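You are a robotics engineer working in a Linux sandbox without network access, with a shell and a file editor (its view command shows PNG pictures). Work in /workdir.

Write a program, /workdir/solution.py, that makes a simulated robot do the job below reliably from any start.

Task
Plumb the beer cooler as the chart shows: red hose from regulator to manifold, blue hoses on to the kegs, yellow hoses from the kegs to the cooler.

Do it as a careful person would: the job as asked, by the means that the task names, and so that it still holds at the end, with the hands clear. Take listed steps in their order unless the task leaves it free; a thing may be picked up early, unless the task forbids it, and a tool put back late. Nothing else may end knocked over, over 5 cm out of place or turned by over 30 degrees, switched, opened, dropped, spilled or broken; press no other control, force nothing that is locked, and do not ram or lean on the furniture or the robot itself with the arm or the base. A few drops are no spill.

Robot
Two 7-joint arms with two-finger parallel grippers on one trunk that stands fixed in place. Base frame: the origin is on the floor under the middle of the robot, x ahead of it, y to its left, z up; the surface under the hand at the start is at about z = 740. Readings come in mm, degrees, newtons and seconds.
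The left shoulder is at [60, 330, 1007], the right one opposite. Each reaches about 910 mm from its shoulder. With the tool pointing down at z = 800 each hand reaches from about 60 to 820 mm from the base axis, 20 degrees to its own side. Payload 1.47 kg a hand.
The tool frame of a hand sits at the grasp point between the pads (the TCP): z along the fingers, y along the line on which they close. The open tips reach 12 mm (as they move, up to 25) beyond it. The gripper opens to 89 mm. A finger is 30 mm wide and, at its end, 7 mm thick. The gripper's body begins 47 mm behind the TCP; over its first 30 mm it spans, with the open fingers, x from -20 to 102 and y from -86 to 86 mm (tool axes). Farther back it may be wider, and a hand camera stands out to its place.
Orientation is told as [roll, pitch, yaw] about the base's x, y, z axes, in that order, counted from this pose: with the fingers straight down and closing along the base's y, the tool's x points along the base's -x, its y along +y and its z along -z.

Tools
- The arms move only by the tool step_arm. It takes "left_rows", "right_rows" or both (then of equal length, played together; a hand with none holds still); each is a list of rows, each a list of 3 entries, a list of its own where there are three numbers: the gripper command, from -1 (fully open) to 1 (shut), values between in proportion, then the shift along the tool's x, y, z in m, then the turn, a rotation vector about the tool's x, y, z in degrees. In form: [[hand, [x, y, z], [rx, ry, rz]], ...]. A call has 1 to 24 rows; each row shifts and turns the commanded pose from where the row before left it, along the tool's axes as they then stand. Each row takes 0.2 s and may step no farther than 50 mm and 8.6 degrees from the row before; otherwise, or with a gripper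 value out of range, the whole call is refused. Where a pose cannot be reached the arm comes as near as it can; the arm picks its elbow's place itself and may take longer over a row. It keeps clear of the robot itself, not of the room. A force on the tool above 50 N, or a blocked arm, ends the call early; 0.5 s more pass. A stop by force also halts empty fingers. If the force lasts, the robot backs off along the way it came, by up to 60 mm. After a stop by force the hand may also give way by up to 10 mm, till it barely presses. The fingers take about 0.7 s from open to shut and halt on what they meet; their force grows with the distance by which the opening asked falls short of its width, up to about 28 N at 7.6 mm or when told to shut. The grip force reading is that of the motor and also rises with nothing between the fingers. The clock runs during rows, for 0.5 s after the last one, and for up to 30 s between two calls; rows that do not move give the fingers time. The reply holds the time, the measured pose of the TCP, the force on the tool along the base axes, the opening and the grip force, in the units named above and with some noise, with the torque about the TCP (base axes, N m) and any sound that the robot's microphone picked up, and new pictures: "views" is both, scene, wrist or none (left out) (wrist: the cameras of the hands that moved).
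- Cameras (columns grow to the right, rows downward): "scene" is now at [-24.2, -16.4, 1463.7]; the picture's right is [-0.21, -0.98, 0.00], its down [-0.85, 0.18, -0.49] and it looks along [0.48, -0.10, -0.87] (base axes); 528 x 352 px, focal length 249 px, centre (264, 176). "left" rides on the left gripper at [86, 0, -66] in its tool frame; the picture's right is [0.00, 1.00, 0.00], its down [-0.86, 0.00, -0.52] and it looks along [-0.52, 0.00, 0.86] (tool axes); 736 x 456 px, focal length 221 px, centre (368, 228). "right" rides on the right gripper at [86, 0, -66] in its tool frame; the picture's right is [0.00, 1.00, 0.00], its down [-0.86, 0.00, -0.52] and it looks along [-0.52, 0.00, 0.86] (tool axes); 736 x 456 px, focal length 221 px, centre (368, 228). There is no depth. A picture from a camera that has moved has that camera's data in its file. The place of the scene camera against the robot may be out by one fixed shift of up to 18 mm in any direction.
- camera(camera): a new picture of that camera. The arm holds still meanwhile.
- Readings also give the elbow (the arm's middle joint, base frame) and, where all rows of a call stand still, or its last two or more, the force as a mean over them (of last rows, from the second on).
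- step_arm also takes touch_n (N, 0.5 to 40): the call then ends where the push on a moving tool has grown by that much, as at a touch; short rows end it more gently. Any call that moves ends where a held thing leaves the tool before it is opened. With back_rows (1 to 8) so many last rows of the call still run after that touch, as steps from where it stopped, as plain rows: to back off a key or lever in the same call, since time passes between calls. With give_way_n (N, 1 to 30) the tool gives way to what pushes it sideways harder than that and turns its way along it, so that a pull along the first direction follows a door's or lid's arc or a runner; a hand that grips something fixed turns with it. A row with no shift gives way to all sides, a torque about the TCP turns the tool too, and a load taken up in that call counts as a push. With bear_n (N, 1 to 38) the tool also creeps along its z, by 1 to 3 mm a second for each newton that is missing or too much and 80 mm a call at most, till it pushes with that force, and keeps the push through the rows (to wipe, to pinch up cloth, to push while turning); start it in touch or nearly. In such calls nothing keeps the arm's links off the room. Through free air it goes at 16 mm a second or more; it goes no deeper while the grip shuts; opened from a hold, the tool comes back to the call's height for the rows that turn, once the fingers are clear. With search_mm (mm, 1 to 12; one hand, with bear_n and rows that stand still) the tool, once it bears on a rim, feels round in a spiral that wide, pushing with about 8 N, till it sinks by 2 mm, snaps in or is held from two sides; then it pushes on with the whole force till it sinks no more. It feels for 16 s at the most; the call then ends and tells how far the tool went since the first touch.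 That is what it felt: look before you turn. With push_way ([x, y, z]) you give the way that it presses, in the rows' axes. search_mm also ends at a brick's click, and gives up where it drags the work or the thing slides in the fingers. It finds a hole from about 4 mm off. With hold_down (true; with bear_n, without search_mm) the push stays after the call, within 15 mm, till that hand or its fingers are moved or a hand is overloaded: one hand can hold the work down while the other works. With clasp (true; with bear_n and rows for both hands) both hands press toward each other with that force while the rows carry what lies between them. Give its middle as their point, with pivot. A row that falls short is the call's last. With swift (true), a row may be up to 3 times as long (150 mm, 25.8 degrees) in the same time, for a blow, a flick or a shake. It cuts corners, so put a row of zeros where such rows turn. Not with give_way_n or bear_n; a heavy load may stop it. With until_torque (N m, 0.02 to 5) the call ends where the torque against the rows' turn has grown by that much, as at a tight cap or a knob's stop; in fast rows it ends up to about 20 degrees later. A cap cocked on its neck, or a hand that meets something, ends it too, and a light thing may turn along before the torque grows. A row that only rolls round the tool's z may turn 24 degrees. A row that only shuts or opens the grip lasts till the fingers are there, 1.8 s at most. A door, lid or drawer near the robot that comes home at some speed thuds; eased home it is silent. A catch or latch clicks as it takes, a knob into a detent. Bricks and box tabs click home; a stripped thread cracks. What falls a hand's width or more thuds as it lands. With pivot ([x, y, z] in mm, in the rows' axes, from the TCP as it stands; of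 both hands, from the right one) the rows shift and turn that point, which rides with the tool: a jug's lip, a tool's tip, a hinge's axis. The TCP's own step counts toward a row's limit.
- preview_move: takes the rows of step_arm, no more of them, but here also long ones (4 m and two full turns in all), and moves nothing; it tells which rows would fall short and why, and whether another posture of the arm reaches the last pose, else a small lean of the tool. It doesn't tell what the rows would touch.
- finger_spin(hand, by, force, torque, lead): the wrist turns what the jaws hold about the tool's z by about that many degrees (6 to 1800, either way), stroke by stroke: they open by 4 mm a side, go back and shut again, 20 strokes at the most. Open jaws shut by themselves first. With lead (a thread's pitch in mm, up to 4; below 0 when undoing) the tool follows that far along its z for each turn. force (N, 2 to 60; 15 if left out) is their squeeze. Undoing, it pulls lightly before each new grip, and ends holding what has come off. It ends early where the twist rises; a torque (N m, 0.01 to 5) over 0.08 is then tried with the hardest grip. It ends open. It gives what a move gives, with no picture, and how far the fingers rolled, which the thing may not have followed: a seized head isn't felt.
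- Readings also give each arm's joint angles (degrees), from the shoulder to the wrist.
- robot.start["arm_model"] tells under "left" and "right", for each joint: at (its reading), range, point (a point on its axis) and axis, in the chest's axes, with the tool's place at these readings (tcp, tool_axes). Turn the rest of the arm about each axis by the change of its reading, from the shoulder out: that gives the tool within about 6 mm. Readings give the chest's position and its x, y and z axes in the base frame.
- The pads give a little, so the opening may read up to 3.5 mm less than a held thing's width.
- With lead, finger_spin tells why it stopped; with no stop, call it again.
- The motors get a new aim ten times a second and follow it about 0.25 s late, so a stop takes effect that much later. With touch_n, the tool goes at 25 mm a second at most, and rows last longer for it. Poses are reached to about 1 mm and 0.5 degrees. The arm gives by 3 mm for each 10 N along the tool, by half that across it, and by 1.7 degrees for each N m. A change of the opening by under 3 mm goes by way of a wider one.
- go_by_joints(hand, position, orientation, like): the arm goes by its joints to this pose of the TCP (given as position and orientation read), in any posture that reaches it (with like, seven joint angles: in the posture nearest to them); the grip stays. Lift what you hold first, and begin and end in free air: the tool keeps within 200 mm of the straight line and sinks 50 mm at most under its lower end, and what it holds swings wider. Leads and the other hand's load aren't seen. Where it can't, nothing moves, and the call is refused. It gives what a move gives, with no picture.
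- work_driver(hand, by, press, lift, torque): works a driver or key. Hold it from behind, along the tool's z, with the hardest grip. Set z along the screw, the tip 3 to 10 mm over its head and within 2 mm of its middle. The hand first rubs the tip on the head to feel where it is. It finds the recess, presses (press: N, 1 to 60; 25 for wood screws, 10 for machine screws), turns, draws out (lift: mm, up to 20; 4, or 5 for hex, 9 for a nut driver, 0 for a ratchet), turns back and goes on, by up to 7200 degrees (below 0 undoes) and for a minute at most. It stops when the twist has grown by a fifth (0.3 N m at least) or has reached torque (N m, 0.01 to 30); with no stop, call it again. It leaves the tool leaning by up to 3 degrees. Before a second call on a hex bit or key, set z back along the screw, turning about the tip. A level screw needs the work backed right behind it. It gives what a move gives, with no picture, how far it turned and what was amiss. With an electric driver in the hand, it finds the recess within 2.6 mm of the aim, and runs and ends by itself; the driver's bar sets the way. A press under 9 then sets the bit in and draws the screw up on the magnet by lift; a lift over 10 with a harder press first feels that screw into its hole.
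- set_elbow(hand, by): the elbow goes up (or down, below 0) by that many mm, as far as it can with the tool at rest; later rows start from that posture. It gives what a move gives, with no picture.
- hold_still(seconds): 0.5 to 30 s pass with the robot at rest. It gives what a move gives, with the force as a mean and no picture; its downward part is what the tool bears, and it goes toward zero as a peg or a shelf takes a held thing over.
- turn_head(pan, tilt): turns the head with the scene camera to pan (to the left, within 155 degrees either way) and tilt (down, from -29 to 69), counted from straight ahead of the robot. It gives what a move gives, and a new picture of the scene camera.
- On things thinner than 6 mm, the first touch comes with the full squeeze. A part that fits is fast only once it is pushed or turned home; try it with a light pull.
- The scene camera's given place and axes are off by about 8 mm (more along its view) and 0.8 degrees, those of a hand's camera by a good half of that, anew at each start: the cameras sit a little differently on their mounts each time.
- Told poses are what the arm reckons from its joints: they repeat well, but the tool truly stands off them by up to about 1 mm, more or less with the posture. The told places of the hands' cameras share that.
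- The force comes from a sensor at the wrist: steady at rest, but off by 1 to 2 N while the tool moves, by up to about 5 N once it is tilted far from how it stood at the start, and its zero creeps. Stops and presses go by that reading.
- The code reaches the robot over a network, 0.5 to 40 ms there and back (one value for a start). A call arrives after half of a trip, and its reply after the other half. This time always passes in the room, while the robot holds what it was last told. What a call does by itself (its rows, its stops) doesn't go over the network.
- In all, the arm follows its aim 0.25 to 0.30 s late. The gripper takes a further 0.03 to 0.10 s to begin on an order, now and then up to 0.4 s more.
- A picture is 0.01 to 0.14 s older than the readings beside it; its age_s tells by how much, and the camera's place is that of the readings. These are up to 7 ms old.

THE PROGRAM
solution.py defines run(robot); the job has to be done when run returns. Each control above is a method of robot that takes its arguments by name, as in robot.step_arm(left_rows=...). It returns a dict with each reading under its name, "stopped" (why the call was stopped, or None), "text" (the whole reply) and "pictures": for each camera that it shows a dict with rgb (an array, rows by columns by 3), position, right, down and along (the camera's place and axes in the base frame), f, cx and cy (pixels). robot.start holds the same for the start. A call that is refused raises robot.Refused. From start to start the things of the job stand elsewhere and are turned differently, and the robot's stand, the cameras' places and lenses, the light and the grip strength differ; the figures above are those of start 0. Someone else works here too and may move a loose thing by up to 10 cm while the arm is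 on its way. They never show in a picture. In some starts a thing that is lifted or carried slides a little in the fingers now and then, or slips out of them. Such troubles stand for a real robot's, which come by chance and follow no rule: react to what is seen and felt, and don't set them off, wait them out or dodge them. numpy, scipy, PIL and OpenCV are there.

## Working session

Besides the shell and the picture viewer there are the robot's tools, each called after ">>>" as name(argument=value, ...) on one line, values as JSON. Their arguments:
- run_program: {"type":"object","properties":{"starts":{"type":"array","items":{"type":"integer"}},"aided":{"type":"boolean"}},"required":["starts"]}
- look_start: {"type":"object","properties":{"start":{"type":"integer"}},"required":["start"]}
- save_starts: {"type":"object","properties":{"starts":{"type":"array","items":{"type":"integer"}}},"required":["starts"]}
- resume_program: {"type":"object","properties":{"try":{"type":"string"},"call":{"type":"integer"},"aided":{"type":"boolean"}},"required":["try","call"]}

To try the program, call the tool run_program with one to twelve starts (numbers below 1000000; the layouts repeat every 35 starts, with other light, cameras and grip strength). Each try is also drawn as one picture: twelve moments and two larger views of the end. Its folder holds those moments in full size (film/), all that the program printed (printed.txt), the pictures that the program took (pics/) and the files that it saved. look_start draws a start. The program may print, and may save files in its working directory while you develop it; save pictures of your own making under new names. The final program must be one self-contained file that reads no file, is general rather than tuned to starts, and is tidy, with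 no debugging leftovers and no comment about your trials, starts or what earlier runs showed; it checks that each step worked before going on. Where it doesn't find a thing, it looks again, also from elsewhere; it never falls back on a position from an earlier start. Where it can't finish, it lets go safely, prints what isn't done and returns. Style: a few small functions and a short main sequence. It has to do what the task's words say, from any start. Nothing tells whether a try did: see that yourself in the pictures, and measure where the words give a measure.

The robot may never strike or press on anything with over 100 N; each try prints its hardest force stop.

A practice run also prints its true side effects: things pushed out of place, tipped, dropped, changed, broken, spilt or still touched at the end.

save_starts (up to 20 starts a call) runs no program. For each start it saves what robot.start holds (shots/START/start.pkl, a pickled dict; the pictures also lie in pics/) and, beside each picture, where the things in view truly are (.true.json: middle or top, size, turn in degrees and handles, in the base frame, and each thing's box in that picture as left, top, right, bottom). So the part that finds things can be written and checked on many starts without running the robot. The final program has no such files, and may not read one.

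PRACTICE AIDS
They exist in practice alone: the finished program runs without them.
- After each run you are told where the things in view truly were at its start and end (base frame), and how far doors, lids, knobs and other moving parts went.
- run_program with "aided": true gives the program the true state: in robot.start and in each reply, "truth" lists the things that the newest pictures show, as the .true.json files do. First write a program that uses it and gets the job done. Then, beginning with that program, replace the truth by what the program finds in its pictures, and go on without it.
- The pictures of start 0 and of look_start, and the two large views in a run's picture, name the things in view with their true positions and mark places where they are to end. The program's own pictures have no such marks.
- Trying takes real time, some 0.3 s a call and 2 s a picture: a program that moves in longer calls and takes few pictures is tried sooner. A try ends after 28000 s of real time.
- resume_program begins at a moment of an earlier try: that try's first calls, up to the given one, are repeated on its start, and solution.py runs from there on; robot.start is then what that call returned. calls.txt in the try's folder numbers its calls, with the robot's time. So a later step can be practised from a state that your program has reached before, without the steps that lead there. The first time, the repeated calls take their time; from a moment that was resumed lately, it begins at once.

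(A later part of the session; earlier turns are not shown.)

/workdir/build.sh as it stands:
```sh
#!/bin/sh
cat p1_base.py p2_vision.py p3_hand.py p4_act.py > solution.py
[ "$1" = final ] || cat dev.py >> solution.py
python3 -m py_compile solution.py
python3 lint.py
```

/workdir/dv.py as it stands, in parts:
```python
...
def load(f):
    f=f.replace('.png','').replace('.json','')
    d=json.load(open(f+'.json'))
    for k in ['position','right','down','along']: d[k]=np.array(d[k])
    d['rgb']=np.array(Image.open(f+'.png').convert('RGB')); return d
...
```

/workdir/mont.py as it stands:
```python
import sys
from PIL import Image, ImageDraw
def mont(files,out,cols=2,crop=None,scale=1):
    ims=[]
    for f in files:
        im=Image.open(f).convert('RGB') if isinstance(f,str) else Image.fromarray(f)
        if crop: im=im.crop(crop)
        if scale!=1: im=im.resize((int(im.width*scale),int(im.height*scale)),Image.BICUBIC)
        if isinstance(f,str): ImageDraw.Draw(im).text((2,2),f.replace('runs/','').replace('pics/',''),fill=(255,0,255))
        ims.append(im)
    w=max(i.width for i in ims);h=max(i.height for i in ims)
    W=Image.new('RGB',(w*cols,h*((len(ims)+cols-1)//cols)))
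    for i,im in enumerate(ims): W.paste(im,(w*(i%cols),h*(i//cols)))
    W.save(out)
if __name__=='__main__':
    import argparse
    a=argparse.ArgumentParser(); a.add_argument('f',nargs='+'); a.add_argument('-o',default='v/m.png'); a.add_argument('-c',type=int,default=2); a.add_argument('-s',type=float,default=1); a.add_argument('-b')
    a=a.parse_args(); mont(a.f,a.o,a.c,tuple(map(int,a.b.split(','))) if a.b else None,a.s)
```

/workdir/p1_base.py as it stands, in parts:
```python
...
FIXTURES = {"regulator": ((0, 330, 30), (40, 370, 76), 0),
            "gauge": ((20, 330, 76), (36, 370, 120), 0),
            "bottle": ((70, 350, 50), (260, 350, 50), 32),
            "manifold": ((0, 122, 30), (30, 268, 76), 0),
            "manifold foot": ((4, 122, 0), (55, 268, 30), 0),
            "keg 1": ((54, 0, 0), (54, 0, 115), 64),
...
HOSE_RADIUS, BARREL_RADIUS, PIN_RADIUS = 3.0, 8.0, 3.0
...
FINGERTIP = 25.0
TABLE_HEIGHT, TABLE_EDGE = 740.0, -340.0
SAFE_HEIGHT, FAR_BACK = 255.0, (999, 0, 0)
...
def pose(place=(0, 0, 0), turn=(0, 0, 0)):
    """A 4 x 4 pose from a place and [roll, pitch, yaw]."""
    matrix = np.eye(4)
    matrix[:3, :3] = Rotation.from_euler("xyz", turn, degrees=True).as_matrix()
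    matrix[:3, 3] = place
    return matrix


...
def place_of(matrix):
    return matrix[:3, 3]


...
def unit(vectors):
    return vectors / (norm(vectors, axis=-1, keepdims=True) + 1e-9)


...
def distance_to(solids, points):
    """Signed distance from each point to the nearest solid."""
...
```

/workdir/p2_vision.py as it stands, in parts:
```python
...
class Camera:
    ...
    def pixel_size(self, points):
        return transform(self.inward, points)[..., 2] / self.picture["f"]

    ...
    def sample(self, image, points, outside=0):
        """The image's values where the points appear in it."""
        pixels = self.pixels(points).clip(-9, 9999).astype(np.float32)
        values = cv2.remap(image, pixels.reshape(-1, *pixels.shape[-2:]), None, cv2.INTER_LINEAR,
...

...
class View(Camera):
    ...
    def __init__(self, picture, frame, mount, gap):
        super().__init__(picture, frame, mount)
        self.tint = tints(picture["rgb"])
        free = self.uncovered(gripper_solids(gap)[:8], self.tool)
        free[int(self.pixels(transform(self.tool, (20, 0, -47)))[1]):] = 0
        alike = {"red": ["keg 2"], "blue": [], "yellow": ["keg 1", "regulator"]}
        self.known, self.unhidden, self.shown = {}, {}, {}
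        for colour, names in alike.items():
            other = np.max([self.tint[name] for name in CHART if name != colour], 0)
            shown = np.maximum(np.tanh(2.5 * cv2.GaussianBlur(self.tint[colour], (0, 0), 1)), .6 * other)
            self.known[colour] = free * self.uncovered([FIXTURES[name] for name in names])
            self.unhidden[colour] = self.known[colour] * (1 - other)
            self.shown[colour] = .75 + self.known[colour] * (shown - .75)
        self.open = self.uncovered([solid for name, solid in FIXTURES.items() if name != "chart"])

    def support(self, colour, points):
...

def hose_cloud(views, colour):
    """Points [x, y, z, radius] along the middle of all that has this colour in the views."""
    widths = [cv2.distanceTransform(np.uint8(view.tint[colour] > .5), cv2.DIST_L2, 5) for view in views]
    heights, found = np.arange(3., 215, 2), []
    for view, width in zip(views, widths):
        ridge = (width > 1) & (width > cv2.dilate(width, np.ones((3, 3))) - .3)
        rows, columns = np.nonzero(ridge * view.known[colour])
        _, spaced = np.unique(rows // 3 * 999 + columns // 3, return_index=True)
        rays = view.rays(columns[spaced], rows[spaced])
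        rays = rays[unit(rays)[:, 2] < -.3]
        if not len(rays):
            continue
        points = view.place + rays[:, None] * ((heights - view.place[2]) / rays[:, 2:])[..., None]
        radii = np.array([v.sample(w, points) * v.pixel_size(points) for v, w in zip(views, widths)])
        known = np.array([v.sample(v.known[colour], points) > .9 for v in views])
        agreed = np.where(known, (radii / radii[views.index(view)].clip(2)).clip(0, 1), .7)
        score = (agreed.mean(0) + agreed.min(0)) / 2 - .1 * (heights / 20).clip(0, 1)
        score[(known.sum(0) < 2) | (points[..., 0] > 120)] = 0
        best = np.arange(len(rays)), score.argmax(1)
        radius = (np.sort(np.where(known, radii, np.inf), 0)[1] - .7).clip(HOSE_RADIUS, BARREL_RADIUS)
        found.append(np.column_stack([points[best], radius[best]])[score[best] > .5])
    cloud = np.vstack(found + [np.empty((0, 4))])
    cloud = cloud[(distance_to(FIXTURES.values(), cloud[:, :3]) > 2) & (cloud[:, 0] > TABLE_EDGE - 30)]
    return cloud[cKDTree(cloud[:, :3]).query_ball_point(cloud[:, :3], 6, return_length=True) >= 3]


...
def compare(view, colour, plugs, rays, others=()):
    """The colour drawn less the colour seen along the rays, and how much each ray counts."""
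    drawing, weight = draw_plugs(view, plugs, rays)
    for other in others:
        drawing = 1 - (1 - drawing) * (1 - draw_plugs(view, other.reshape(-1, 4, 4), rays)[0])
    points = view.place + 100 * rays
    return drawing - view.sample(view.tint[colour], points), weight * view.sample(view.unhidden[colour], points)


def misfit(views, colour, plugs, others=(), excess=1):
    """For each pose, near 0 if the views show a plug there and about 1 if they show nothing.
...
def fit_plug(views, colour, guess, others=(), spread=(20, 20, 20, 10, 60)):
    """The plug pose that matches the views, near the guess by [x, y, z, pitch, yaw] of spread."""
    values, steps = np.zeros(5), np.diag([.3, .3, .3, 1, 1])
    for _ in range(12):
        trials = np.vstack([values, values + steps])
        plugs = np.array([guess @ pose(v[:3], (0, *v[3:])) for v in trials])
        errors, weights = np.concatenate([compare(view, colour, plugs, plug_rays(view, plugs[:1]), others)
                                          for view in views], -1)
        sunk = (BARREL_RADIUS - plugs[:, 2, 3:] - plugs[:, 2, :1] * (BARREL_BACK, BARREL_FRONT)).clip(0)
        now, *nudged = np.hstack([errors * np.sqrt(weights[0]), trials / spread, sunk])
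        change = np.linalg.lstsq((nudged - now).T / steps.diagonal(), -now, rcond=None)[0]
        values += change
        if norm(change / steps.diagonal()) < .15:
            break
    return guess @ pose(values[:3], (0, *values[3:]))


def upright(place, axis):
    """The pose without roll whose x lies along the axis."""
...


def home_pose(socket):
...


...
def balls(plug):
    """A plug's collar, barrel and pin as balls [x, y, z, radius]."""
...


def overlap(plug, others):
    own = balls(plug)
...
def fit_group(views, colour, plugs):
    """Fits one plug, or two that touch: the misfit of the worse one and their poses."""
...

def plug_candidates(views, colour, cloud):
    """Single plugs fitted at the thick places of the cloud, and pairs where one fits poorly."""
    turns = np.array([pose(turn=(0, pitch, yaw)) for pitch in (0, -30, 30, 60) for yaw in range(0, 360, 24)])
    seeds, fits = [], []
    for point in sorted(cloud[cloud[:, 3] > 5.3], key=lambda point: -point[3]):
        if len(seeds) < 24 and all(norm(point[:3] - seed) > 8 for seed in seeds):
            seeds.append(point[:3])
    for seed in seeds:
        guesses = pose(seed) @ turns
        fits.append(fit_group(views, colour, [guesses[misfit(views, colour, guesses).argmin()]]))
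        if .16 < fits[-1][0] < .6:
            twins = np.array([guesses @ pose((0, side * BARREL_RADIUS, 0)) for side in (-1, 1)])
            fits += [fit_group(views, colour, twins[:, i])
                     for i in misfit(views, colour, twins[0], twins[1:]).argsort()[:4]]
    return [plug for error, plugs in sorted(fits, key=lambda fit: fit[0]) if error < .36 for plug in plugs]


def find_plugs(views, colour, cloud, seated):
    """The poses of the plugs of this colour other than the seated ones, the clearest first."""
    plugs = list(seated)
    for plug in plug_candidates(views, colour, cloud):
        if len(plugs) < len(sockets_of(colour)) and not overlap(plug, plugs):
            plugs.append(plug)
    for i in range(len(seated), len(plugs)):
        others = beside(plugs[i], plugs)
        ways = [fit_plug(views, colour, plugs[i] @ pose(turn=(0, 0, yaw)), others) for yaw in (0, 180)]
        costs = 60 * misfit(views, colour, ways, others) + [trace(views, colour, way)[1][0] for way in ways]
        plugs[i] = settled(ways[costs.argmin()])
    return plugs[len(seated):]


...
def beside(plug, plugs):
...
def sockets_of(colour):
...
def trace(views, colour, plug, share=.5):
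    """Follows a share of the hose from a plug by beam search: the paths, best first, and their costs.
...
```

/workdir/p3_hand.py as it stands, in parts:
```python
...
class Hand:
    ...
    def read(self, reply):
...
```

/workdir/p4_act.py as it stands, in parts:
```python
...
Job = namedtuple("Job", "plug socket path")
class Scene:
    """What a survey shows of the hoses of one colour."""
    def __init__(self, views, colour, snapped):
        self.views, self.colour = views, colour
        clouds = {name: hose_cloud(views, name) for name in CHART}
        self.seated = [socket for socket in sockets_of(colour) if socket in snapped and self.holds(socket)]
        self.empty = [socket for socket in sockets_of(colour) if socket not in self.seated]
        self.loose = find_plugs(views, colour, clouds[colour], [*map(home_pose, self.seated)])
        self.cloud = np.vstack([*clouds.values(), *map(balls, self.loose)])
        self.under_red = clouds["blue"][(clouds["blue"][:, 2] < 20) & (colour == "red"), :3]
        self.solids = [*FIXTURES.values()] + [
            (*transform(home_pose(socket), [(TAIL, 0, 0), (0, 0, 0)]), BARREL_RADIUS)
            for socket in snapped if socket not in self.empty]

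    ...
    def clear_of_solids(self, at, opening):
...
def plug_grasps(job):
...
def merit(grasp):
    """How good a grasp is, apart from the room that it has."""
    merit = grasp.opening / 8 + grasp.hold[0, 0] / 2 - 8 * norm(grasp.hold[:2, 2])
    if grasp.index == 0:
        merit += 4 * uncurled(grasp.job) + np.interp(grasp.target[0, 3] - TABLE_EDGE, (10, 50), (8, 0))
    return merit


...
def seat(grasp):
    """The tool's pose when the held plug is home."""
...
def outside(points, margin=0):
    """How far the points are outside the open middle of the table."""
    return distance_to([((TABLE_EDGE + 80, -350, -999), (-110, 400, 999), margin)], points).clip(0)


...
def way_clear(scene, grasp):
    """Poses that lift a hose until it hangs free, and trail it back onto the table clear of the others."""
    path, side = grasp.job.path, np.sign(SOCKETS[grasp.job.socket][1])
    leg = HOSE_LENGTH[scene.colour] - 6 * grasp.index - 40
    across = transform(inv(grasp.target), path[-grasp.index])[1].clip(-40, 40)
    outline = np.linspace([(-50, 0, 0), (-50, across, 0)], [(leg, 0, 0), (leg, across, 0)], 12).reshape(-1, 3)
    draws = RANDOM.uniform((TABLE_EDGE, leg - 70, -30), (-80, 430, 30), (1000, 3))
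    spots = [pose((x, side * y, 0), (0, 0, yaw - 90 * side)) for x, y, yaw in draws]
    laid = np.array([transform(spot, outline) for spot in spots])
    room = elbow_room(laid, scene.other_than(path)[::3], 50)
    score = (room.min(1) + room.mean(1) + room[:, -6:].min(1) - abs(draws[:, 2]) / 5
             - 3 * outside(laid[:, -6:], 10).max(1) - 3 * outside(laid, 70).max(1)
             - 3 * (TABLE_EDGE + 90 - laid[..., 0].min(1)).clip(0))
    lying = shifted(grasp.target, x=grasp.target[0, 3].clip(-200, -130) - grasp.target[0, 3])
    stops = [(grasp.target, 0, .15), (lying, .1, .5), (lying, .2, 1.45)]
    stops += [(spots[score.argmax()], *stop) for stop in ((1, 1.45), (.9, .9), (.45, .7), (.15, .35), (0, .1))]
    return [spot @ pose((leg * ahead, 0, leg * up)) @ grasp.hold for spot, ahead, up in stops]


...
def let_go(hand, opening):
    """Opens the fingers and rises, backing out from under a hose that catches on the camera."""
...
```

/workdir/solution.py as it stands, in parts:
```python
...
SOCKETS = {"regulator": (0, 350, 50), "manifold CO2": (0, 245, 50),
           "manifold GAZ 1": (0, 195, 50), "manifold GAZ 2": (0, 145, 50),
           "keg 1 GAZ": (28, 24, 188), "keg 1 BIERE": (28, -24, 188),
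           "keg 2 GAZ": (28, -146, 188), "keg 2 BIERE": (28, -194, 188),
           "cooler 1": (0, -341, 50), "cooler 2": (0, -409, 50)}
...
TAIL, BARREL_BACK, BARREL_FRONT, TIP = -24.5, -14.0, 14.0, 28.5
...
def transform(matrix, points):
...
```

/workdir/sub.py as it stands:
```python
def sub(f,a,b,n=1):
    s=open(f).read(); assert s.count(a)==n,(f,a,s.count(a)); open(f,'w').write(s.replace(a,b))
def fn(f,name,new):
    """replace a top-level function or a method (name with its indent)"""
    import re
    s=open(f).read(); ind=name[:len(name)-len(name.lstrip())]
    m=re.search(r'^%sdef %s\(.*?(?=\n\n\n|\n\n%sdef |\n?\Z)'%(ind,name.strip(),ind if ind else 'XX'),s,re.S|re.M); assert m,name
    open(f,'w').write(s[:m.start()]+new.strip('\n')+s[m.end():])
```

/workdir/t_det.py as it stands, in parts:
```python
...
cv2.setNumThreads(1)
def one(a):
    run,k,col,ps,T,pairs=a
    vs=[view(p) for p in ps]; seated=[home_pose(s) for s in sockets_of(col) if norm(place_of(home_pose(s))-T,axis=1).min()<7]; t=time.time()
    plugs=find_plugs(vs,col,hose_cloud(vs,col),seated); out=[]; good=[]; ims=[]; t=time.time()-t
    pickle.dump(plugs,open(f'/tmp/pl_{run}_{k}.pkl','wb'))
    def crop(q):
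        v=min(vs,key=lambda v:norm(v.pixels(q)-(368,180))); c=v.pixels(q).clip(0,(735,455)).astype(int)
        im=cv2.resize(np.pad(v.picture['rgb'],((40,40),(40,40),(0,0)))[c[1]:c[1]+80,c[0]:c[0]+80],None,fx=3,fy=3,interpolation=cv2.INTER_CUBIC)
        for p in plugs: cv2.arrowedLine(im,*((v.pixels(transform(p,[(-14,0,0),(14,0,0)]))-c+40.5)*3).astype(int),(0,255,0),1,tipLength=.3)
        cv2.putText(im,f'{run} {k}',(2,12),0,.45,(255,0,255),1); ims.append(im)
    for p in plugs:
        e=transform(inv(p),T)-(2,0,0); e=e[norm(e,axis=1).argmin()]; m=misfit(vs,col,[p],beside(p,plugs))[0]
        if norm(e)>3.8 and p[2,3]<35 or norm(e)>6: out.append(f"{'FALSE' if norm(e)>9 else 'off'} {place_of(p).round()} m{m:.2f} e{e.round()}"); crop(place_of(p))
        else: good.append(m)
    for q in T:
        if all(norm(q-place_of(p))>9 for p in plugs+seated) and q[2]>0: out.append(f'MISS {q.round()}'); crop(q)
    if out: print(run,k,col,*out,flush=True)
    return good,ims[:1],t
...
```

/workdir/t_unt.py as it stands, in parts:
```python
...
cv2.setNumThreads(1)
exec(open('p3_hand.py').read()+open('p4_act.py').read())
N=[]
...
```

View /workdir/v/m.png

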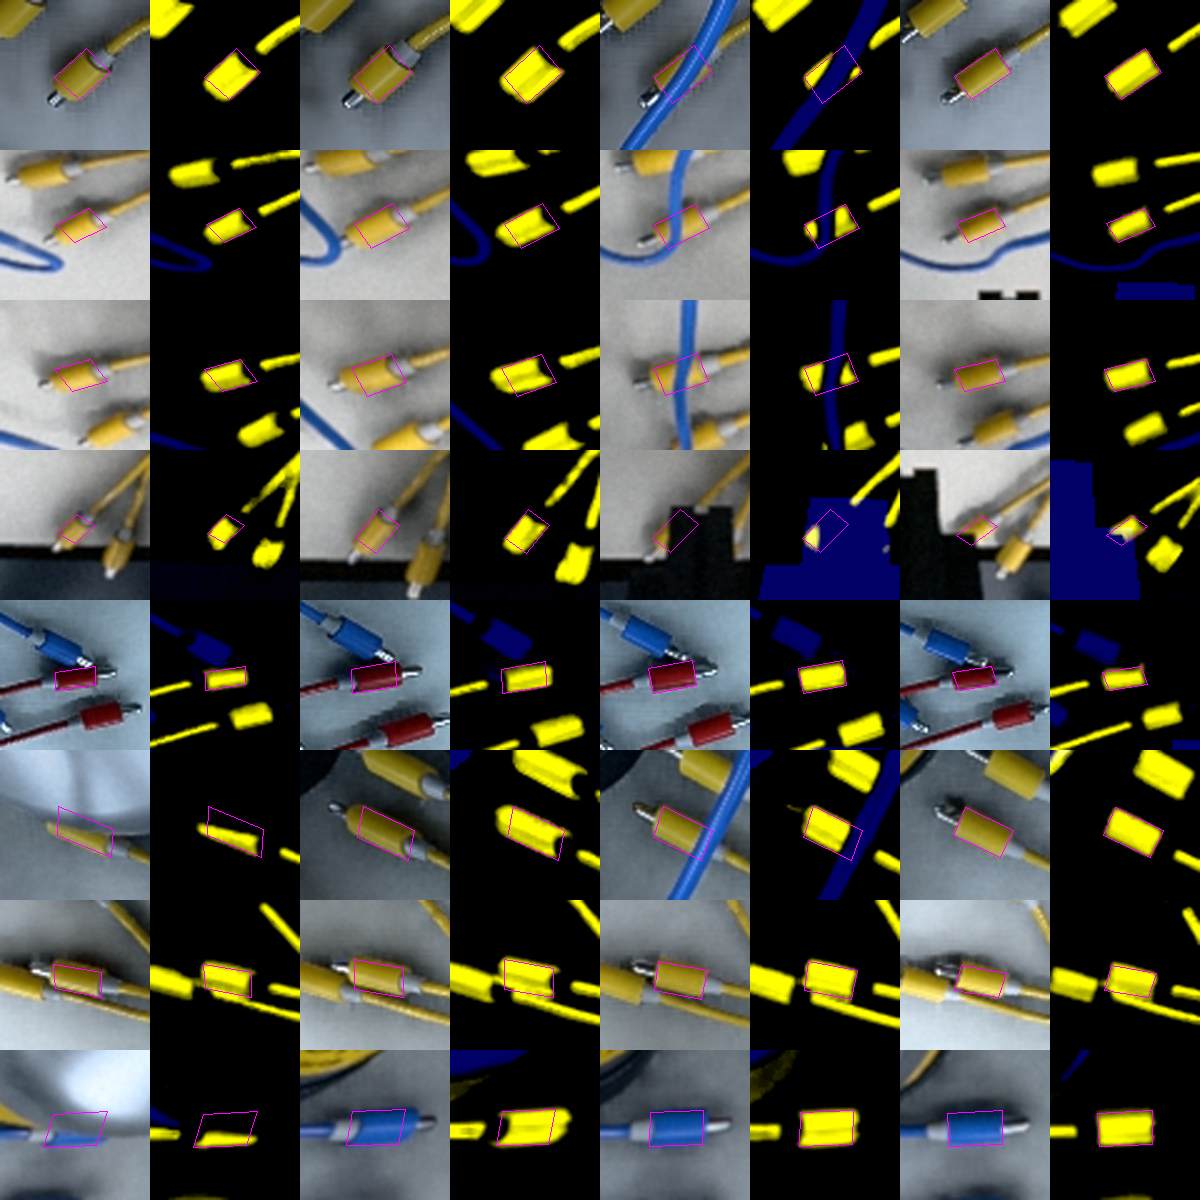

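```bash
cd /workdir && export OMP_NUM_THREADS=1; python3 - <<'EOF'
from sub import *
f='p2_vision.py'
sub(f,'self.known, self.unhidden, self.shown = {}, {}, {}','self.known, self.unhidden, self.shown, self.width = {}, {}, {}, {}')
sub(f,'''(shown - .75)
''','''(shown - .75)
            self.width[colour] = cv2.distanceTransform(np.uint8(self.tint[colour] > .5), cv2.DIST_L2, 5)
''')
fn(f,'    support','''
    def hidden(self, points):
        """1 where the points lie behind or under the equipment."""
        return ((points[..., 0] > -5) | (points[..., 2] < 20)) * (1 - self.sample(self.open, points))

    def support(self, colour, points):
        """Near 1 where a hose of this colour shows at the points, near 0 where none can be."""
        return np.maximum(self.sample(self.shown[colour], points, .75), .7 * self.hidden(points))

    def radius(self, colour, points):
        """How far this colour reaches all round the points; infinite where that cannot be told."""
        told = (self.sample(self.known[colour], points) > .9) & (self.hidden(points) * (points[..., 2] < 20) < .1)
        return np.where(told, self.sample(self.width[colour], points) * self.pixel_size(points), np.inf)
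''')
fn(f,'hose_cloud','''
def hose_cloud(views, colour):
    """Points [x, y, z, radius] along the middle of all that has this colour in the views."""
    heights, found = np.arange(3., 215, 2), [np.empty((0, 4))]
    for index, view in enumerate(views):
        width = view.width[colour]
        ridge = (width > 1) & (width > cv2.dilate(width, np.ones((3, 3))) - .3)
        rows, columns = np.nonzero(ridge * view.known[colour])
        _, spaced = np.unique(rows // 3 * 999 + columns // 3, return_index=True)
        rays = view.rays(columns[spaced], rows[spaced])
        rays = rays[unit(rays)[:, 2] < -.3]
        if not len(rays):
            continue
        points = view.place + rays[:, None] * ((heights - view.place[2]) / rays[:, 2:])[..., None]
        radii = np.array([other.radius(colour, points) for other in views])
        known, own = radii < np.inf, view.sample(width, points) * view.pixel_size(points)
        agreed = np.where(known, (radii / own.clip(2)).clip(0, 1), .7)
        score = (agreed.mean(0) + agreed.min(0)) / 2 - .1 * (heights / 20).clip(0, 1)
        score[(known.sum(0) < 2) | (points[..., 0] > 120)] = 0
        best, radius = (np.arange(len(rays)), score.argmax(1)), np.sort(radii, 0)[1] - .7
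        found.append(np.column_stack([points[best], radius[best].clip(HOSE_RADIUS, BARREL_RADIUS)])[score[best] > .5])
    cloud = np.vstack(found)
    cloud = cloud[(distance_to(FIXTURES.values(), cloud[:, :3]) > 2) & (cloud[:, 0] > TABLE_EDGE - 50)]
    return cloud[cKDTree(cloud[:, :3]).query_ball_point(cloud[:, :3], 6, return_length=True) >= 3]
''')
sub(f,'''    points = view.place + 100 * rays
''','''    points = view.place + 100 * rays
    weight = weight * np.maximum(view.sample(view.open, points), plugs[:, 2, 3:] > 20)
''')
sub(f,'''        now, *nudged = np.hstack([errors * np.sqrt(weights[0]), trials / spread, sunk])''','''        now, *nudged = np.hstack([errors * np.sqrt(weights[0]), trials / spread, sunk * (guess[0, 3] > TABLE_EDGE)])''')
fn(f,'plug_candidates','''
def thick_places(views, colour, cloud):
    """Places, in the cloud or on the table, where this colour is thicker than a hose."""
    table = np.stack(np.mgrid[TABLE_EDGE - 50:100:2, -500:520:2, BARREL_RADIUS:BARREL_RADIUS + 1], -1)[:, :, 0]
    radii = np.nan_to_num([view.radius(colour, table) for view in views], posinf=0)
    points, places = np.vstack([cloud, np.dstack([table, np.sort(radii, 0)[-2].clip(0, 8.5) - .7]).reshape(-1, 4)]), []
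    for point in sorted(points[points[:, 3] > 5.3], key=lambda point: -point[3]):
        if len(places) < 30 and all(norm(point[:3] - place) > 8 for place in places):
            places.append(point[:3])
    return places


def plug_candidates(views, colour, cloud):
    """Single plugs fitted at the thick places, and pairs where one fits poorly."""
    turns = np.array([pose(turn=(0, pitch, yaw)) for pitch in (0, -30, 30, 60) for yaw in range(0, 360, 24)])
    fits = []
    for place in thick_places(views, colour, cloud):
        guesses = pose(place) @ turns
        fits.append(fit_group(views, colour, [guesses[misfit(views, colour, guesses).argmin()]]))
        if .16 < fits[-1][0] < .6:
            twins = np.array([guesses @ pose((0, side * BARREL_RADIUS, 0)) for side in (-1, 1)])
            fits += [fit_group(views, colour, twins[:, i])
                     for i in misfit(views, colour, twins[0], twins[1:]).argsort()[:4]]
    return [plug for error, plugs in sorted(fits, key=lambda fit: fit[0]) if error < .36 for plug in plugs]
''')
fn(f,'find_plugs','''
def find_plugs(views, colour, cloud, seated):
    """The poses of the plugs of this colour other than the seated ones, the clearest first."""
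    plugs = list(seated)
    for plug in plug_candidates(views, colour, cloud):
        if len(plugs) < len(sockets_of(colour)) and not overlap(plug, plugs):
            plugs.append(plug)
    for i in range(len(seated), len(plugs)):
        plugs[i] = settled(views, colour, plugs[i], beside(plugs[i], plugs))
    return plugs[len(seated):]
''')
fn(f,'settled','''
def settled(views, colour, plug, others):
    """The plug's pose: the way round that has a hose behind it, and flat on the table if that fits too."""
    ways = [fit_plug(views, colour, plug @ pose(turn=(0, 0, yaw)), others) for yaw in (0, 180)]
    costs = 60 * misfit(views, colour, ways, others) + [trace(views, colour, way)[1][0] for way in ways]
    place, axis = ways[costs.argmin()][:3, [3, 0]].T
    flat = upright((*place[:2], BARREL_RADIUS), axis * (1, 1, 0))
    poses = [fit_plug(views, colour, flat, others, spread=(20, 20, .01, .01, 60)), upright(place, axis)]
    STAT.append((poses, misfit(views, colour, poses, others)))  #EXP
    return poses[np.argmin(misfit(views, colour, poses, others) + (0, .04))]
''')
sub('p1_base.py','740.0, -340.0','740.0, -320.0')
sub('p4_act.py','TABLE_EDGE + 80','TABLE_EDGE + 65'); sub('p4_act.py','TABLE_EDGE + 90','TABLE_EDGE + 75')
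sub('p4_act.py','(10, 50), (8, 0)','(0, 40), (8, 0)')
sub('t_det.py','def one(a):','STAT=[]\ndef one(a):\n    STAT.clear()')
sub('t_det.py',"    pickle.dump(plugs,","    pickle.dump((STAT,T),open(f'/tmp/st_{run}_{k}.pkl','wb')); pickle.dump(plugs,")
EOF
time python3 t_det.py 015 2>&1 | cut -c10-200
```

```text
Still running in the background as job /tmp/bash_jobs.1000/24187f5fce3a (pid 5808).
```

```bash
cd /workdir && cat /tmp/bash_jobs.1000/24187f5fce3a/stdout; cat > t_flat.py <<'EOF'
from off import *
R=[]
for f in glob.glob('/tmp/st_015*'):
    S,T=pickle.load(open(f,'rb'))
    for (a,b),m in S:
        q=T[norm(T-place_of(b),axis=1).argmin()]
        if norm(q-place_of(b))<10: R.append((q[2],b[2,3],np.degrees(np.arcsin(b[2,0])),m[0]-m[1],m[1]))
R=np.array(R); fl=abs(R[:,0]-8)<.8
print(fl.sum(),np.quantile(R[fl,3],[.5,.9,.97,.99,1])*100)
X=R[~fl|(R[:,3]>.025)]; X[:,3:]*=100; X=np.unique(X.round(),axis=0); print(*[x.astype(int).tolist() for x in X if x[0]!=9 or x[3]>2])
EOF
python3 t_flat.py
```

```text
essing.pool.RemoteTraceback: 

 (most recent call last):
nix/store/wj1f56qky4pmjc7l0r6b6l7whnnw7hp6-python3-3.13.15/lib/python3.13/multiprocessing/pool.py", line 125, in worker
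t = (True, func(*args, **kwds))
           ~~~~^^^^^^^^^^^^^^^
nix/store/wj1f56qky4pmjc7l0r6b6l7whnnw7hp6-python3-3.13.15/lib/python3.13/multiprocessing/pool.py", line 48, in mapstar
n list(map(*args))
workdir/t_det.py", line 9, in one
=find_plugs(vs,col,hose_cloud(vs,col),seated); out=[]; good=[]; ims=[]; t=time.time()-t
string>", line 484, in find_plugs
string>", line 495, in settled
: name 'STAT' is not defined


 exception was the direct cause of the following exception:

 (most recent call last):
workdir/t_det.py", line 24, in <module>
l(2).map(one,list(surveys([os.path.basename(d) for a in sys.argv[1:] for d in sorted(glob.glob('runs/'+a+'*'))])),1)
nix/store/wj1f56qky4pmjc7l0r6b6l7whnnw7hp6-python3-3.13.15/lib/python3.13/multiprocessing/pool.py", line 367, in map
n self._map_async(func, iterable, mapstar, chunksize).get()
  ~~~~~~~~~~~~~~~~~~~~~~~~~~~~~~~~~~~~~~~~~~~~~~~~~~~~~~~^^
nix/store/wj1f56qky4pmjc7l0r6b6l7whnnw7hp6-python3-3.13.15/lib/python3.13/multiprocessing/pool.py", line 774, in get
 self._value
: name 'STAT' is not definedTraceback (most recent call last):
  File "/workdir/t_flat.py", line 8, in <module>
    R=np.array(R); fl=abs(R[:,0]-8)<.8
                          ~^^^^^
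IndexError: too many indices for array: array is 1-dimensional, but 2 were indexed
```

```bash
cd /workdir && export OMP_NUM_THREADS=1; sed -i '/^STAT=\[\]$/d' t_det.py; echo 'STAT=[]' >> off.py; time python3 t_det.py 015_start1 015_start24 015_start34 2>&1 | cut -c10-200; python3 t_flat.py
```

```text
1 2 blue off [-180.   37.    8.] m0.10 e[-1.  3.  2.]
1 17 blue off [-154.   18.    8.] m0.22 e[-0.  5.  0.]
19 25 yellow off [-110. -257.    8.] m0.30 e[2. 4. 0.]
19 28 yellow off [-112. -221.    8.] m0.36 e[1. 6. 0.]
19 27 yellow off [-112. -221.    8.] m0.37 e[0. 7. 0.]
24 20 yellow MISS [-32. -73.   8.]
24 25 yellow off [-239.  -89.    8.] m0.07 e[ 0. -4.  0.] off [-255.  -95.    8.] m0.14 e[ 0. -6.  0.]
24 27 yellow off [-223. -126.   11.] m0.24 e[ 4. -1. -1.]
34 10 blue FALSE [-331.   88.    8.] m0.11 e[ -2.  -5. -10.]
 0.15 0.2  0.38] cpu 8.340765705031734
199 [0.18 1.29 2.1  2.4  5.99]
[-2, 0, -8, 7, 9] [-2, 1, -9, 8, 10] [-2, 1, -7, 7, 9] [-2, 3, -6, 3, 7] [8, 9, -7, 3, 17] [8, 11, -18, 6, 24] [9, 10, -10, 6, 16] [10, 9, -10, 10, 7] [10, 9, 3, 0, 8] [10, 9, 3, 1, 9] [10, 9, 4, 1, 7] [10, 9, 4, 1, 9] [10, 9, 7, 2, 10] [10, 10, -10, 9, 8] [10, 10, -10, 9, 9] [10, 10, 1, 1, 12] [10, 10, 3, 1, 11] [10, 10, 4, 1, 10] [10, 10, 5, 2, 10] [10, 10, 6, 2, 8] [10, 10, 7, 1, 5] [10, 14, 10, -2, 11] [11, 12, -1, -4, 12] [11, 12, 11, 2, 11] [11, 12, 12, 2, 5] [11, 13, -15, 18, 18] [13, 16, -2, 9, 9] [15, 14, 6, 7, 5] [15, 14, 7, 6, 5]
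real	8m51.876s
user	17m31.533s
sys	0m1.481s
```

```bash
cd /workdir && sed -i '/#EXP/d; s/others) + (0, .04))/others) + (0, .03))/' p2_vision.py && ./build.sh && cp solution.py v/sol_018.py
cat > t_seat.py <<'EOF'
from off import *
exec(open('p3_hand.py').read()+open('p4_act.py').read())
for s in SOCKETS:
    sc=Scene.__new__(Scene); sc.solids=[*FIXTURES.values()]+[(*transform(home_pose(o),[(TAIL,0,0),(0,0,0)]),8) for o in SOCKETS if o!=s]
    print(s,[int(sc.clear_of_solids(seat(g),28)) for g in plug_grasps(Job(pose(),s,None))[::2]])
EOF
python3 t_seat.py
```

```text
regulator [1, 1, 1, 1, 1, 1, 1, 1]
manifold CO2 [1, 1, 1, 1, 1, 1, 1, 1]
manifold GAZ 1 [1, 1, 1, 1, 1, 1, 1, 1]
manifold GAZ 2 [1, 1, 1, 1, 1, 1, 1, 1]
keg 1 GAZ [1, 1, 1, 1, 1, 1, 1, 1]
keg 1 BIERE [1, 1, 1, 1, 1, 1, 1, 1]
keg 2 GAZ [1, 1, 1, 1, 1, 1, 1, 1]
keg 2 BIERE [1, 1, 1, 1, 1, 1, 1, 1]
cooler 1 [0, 0, 0, 0, 1, 1, 1, 1]
cooler 2 [0, 0, 0, 0, 1, 1, 1, 1]
```

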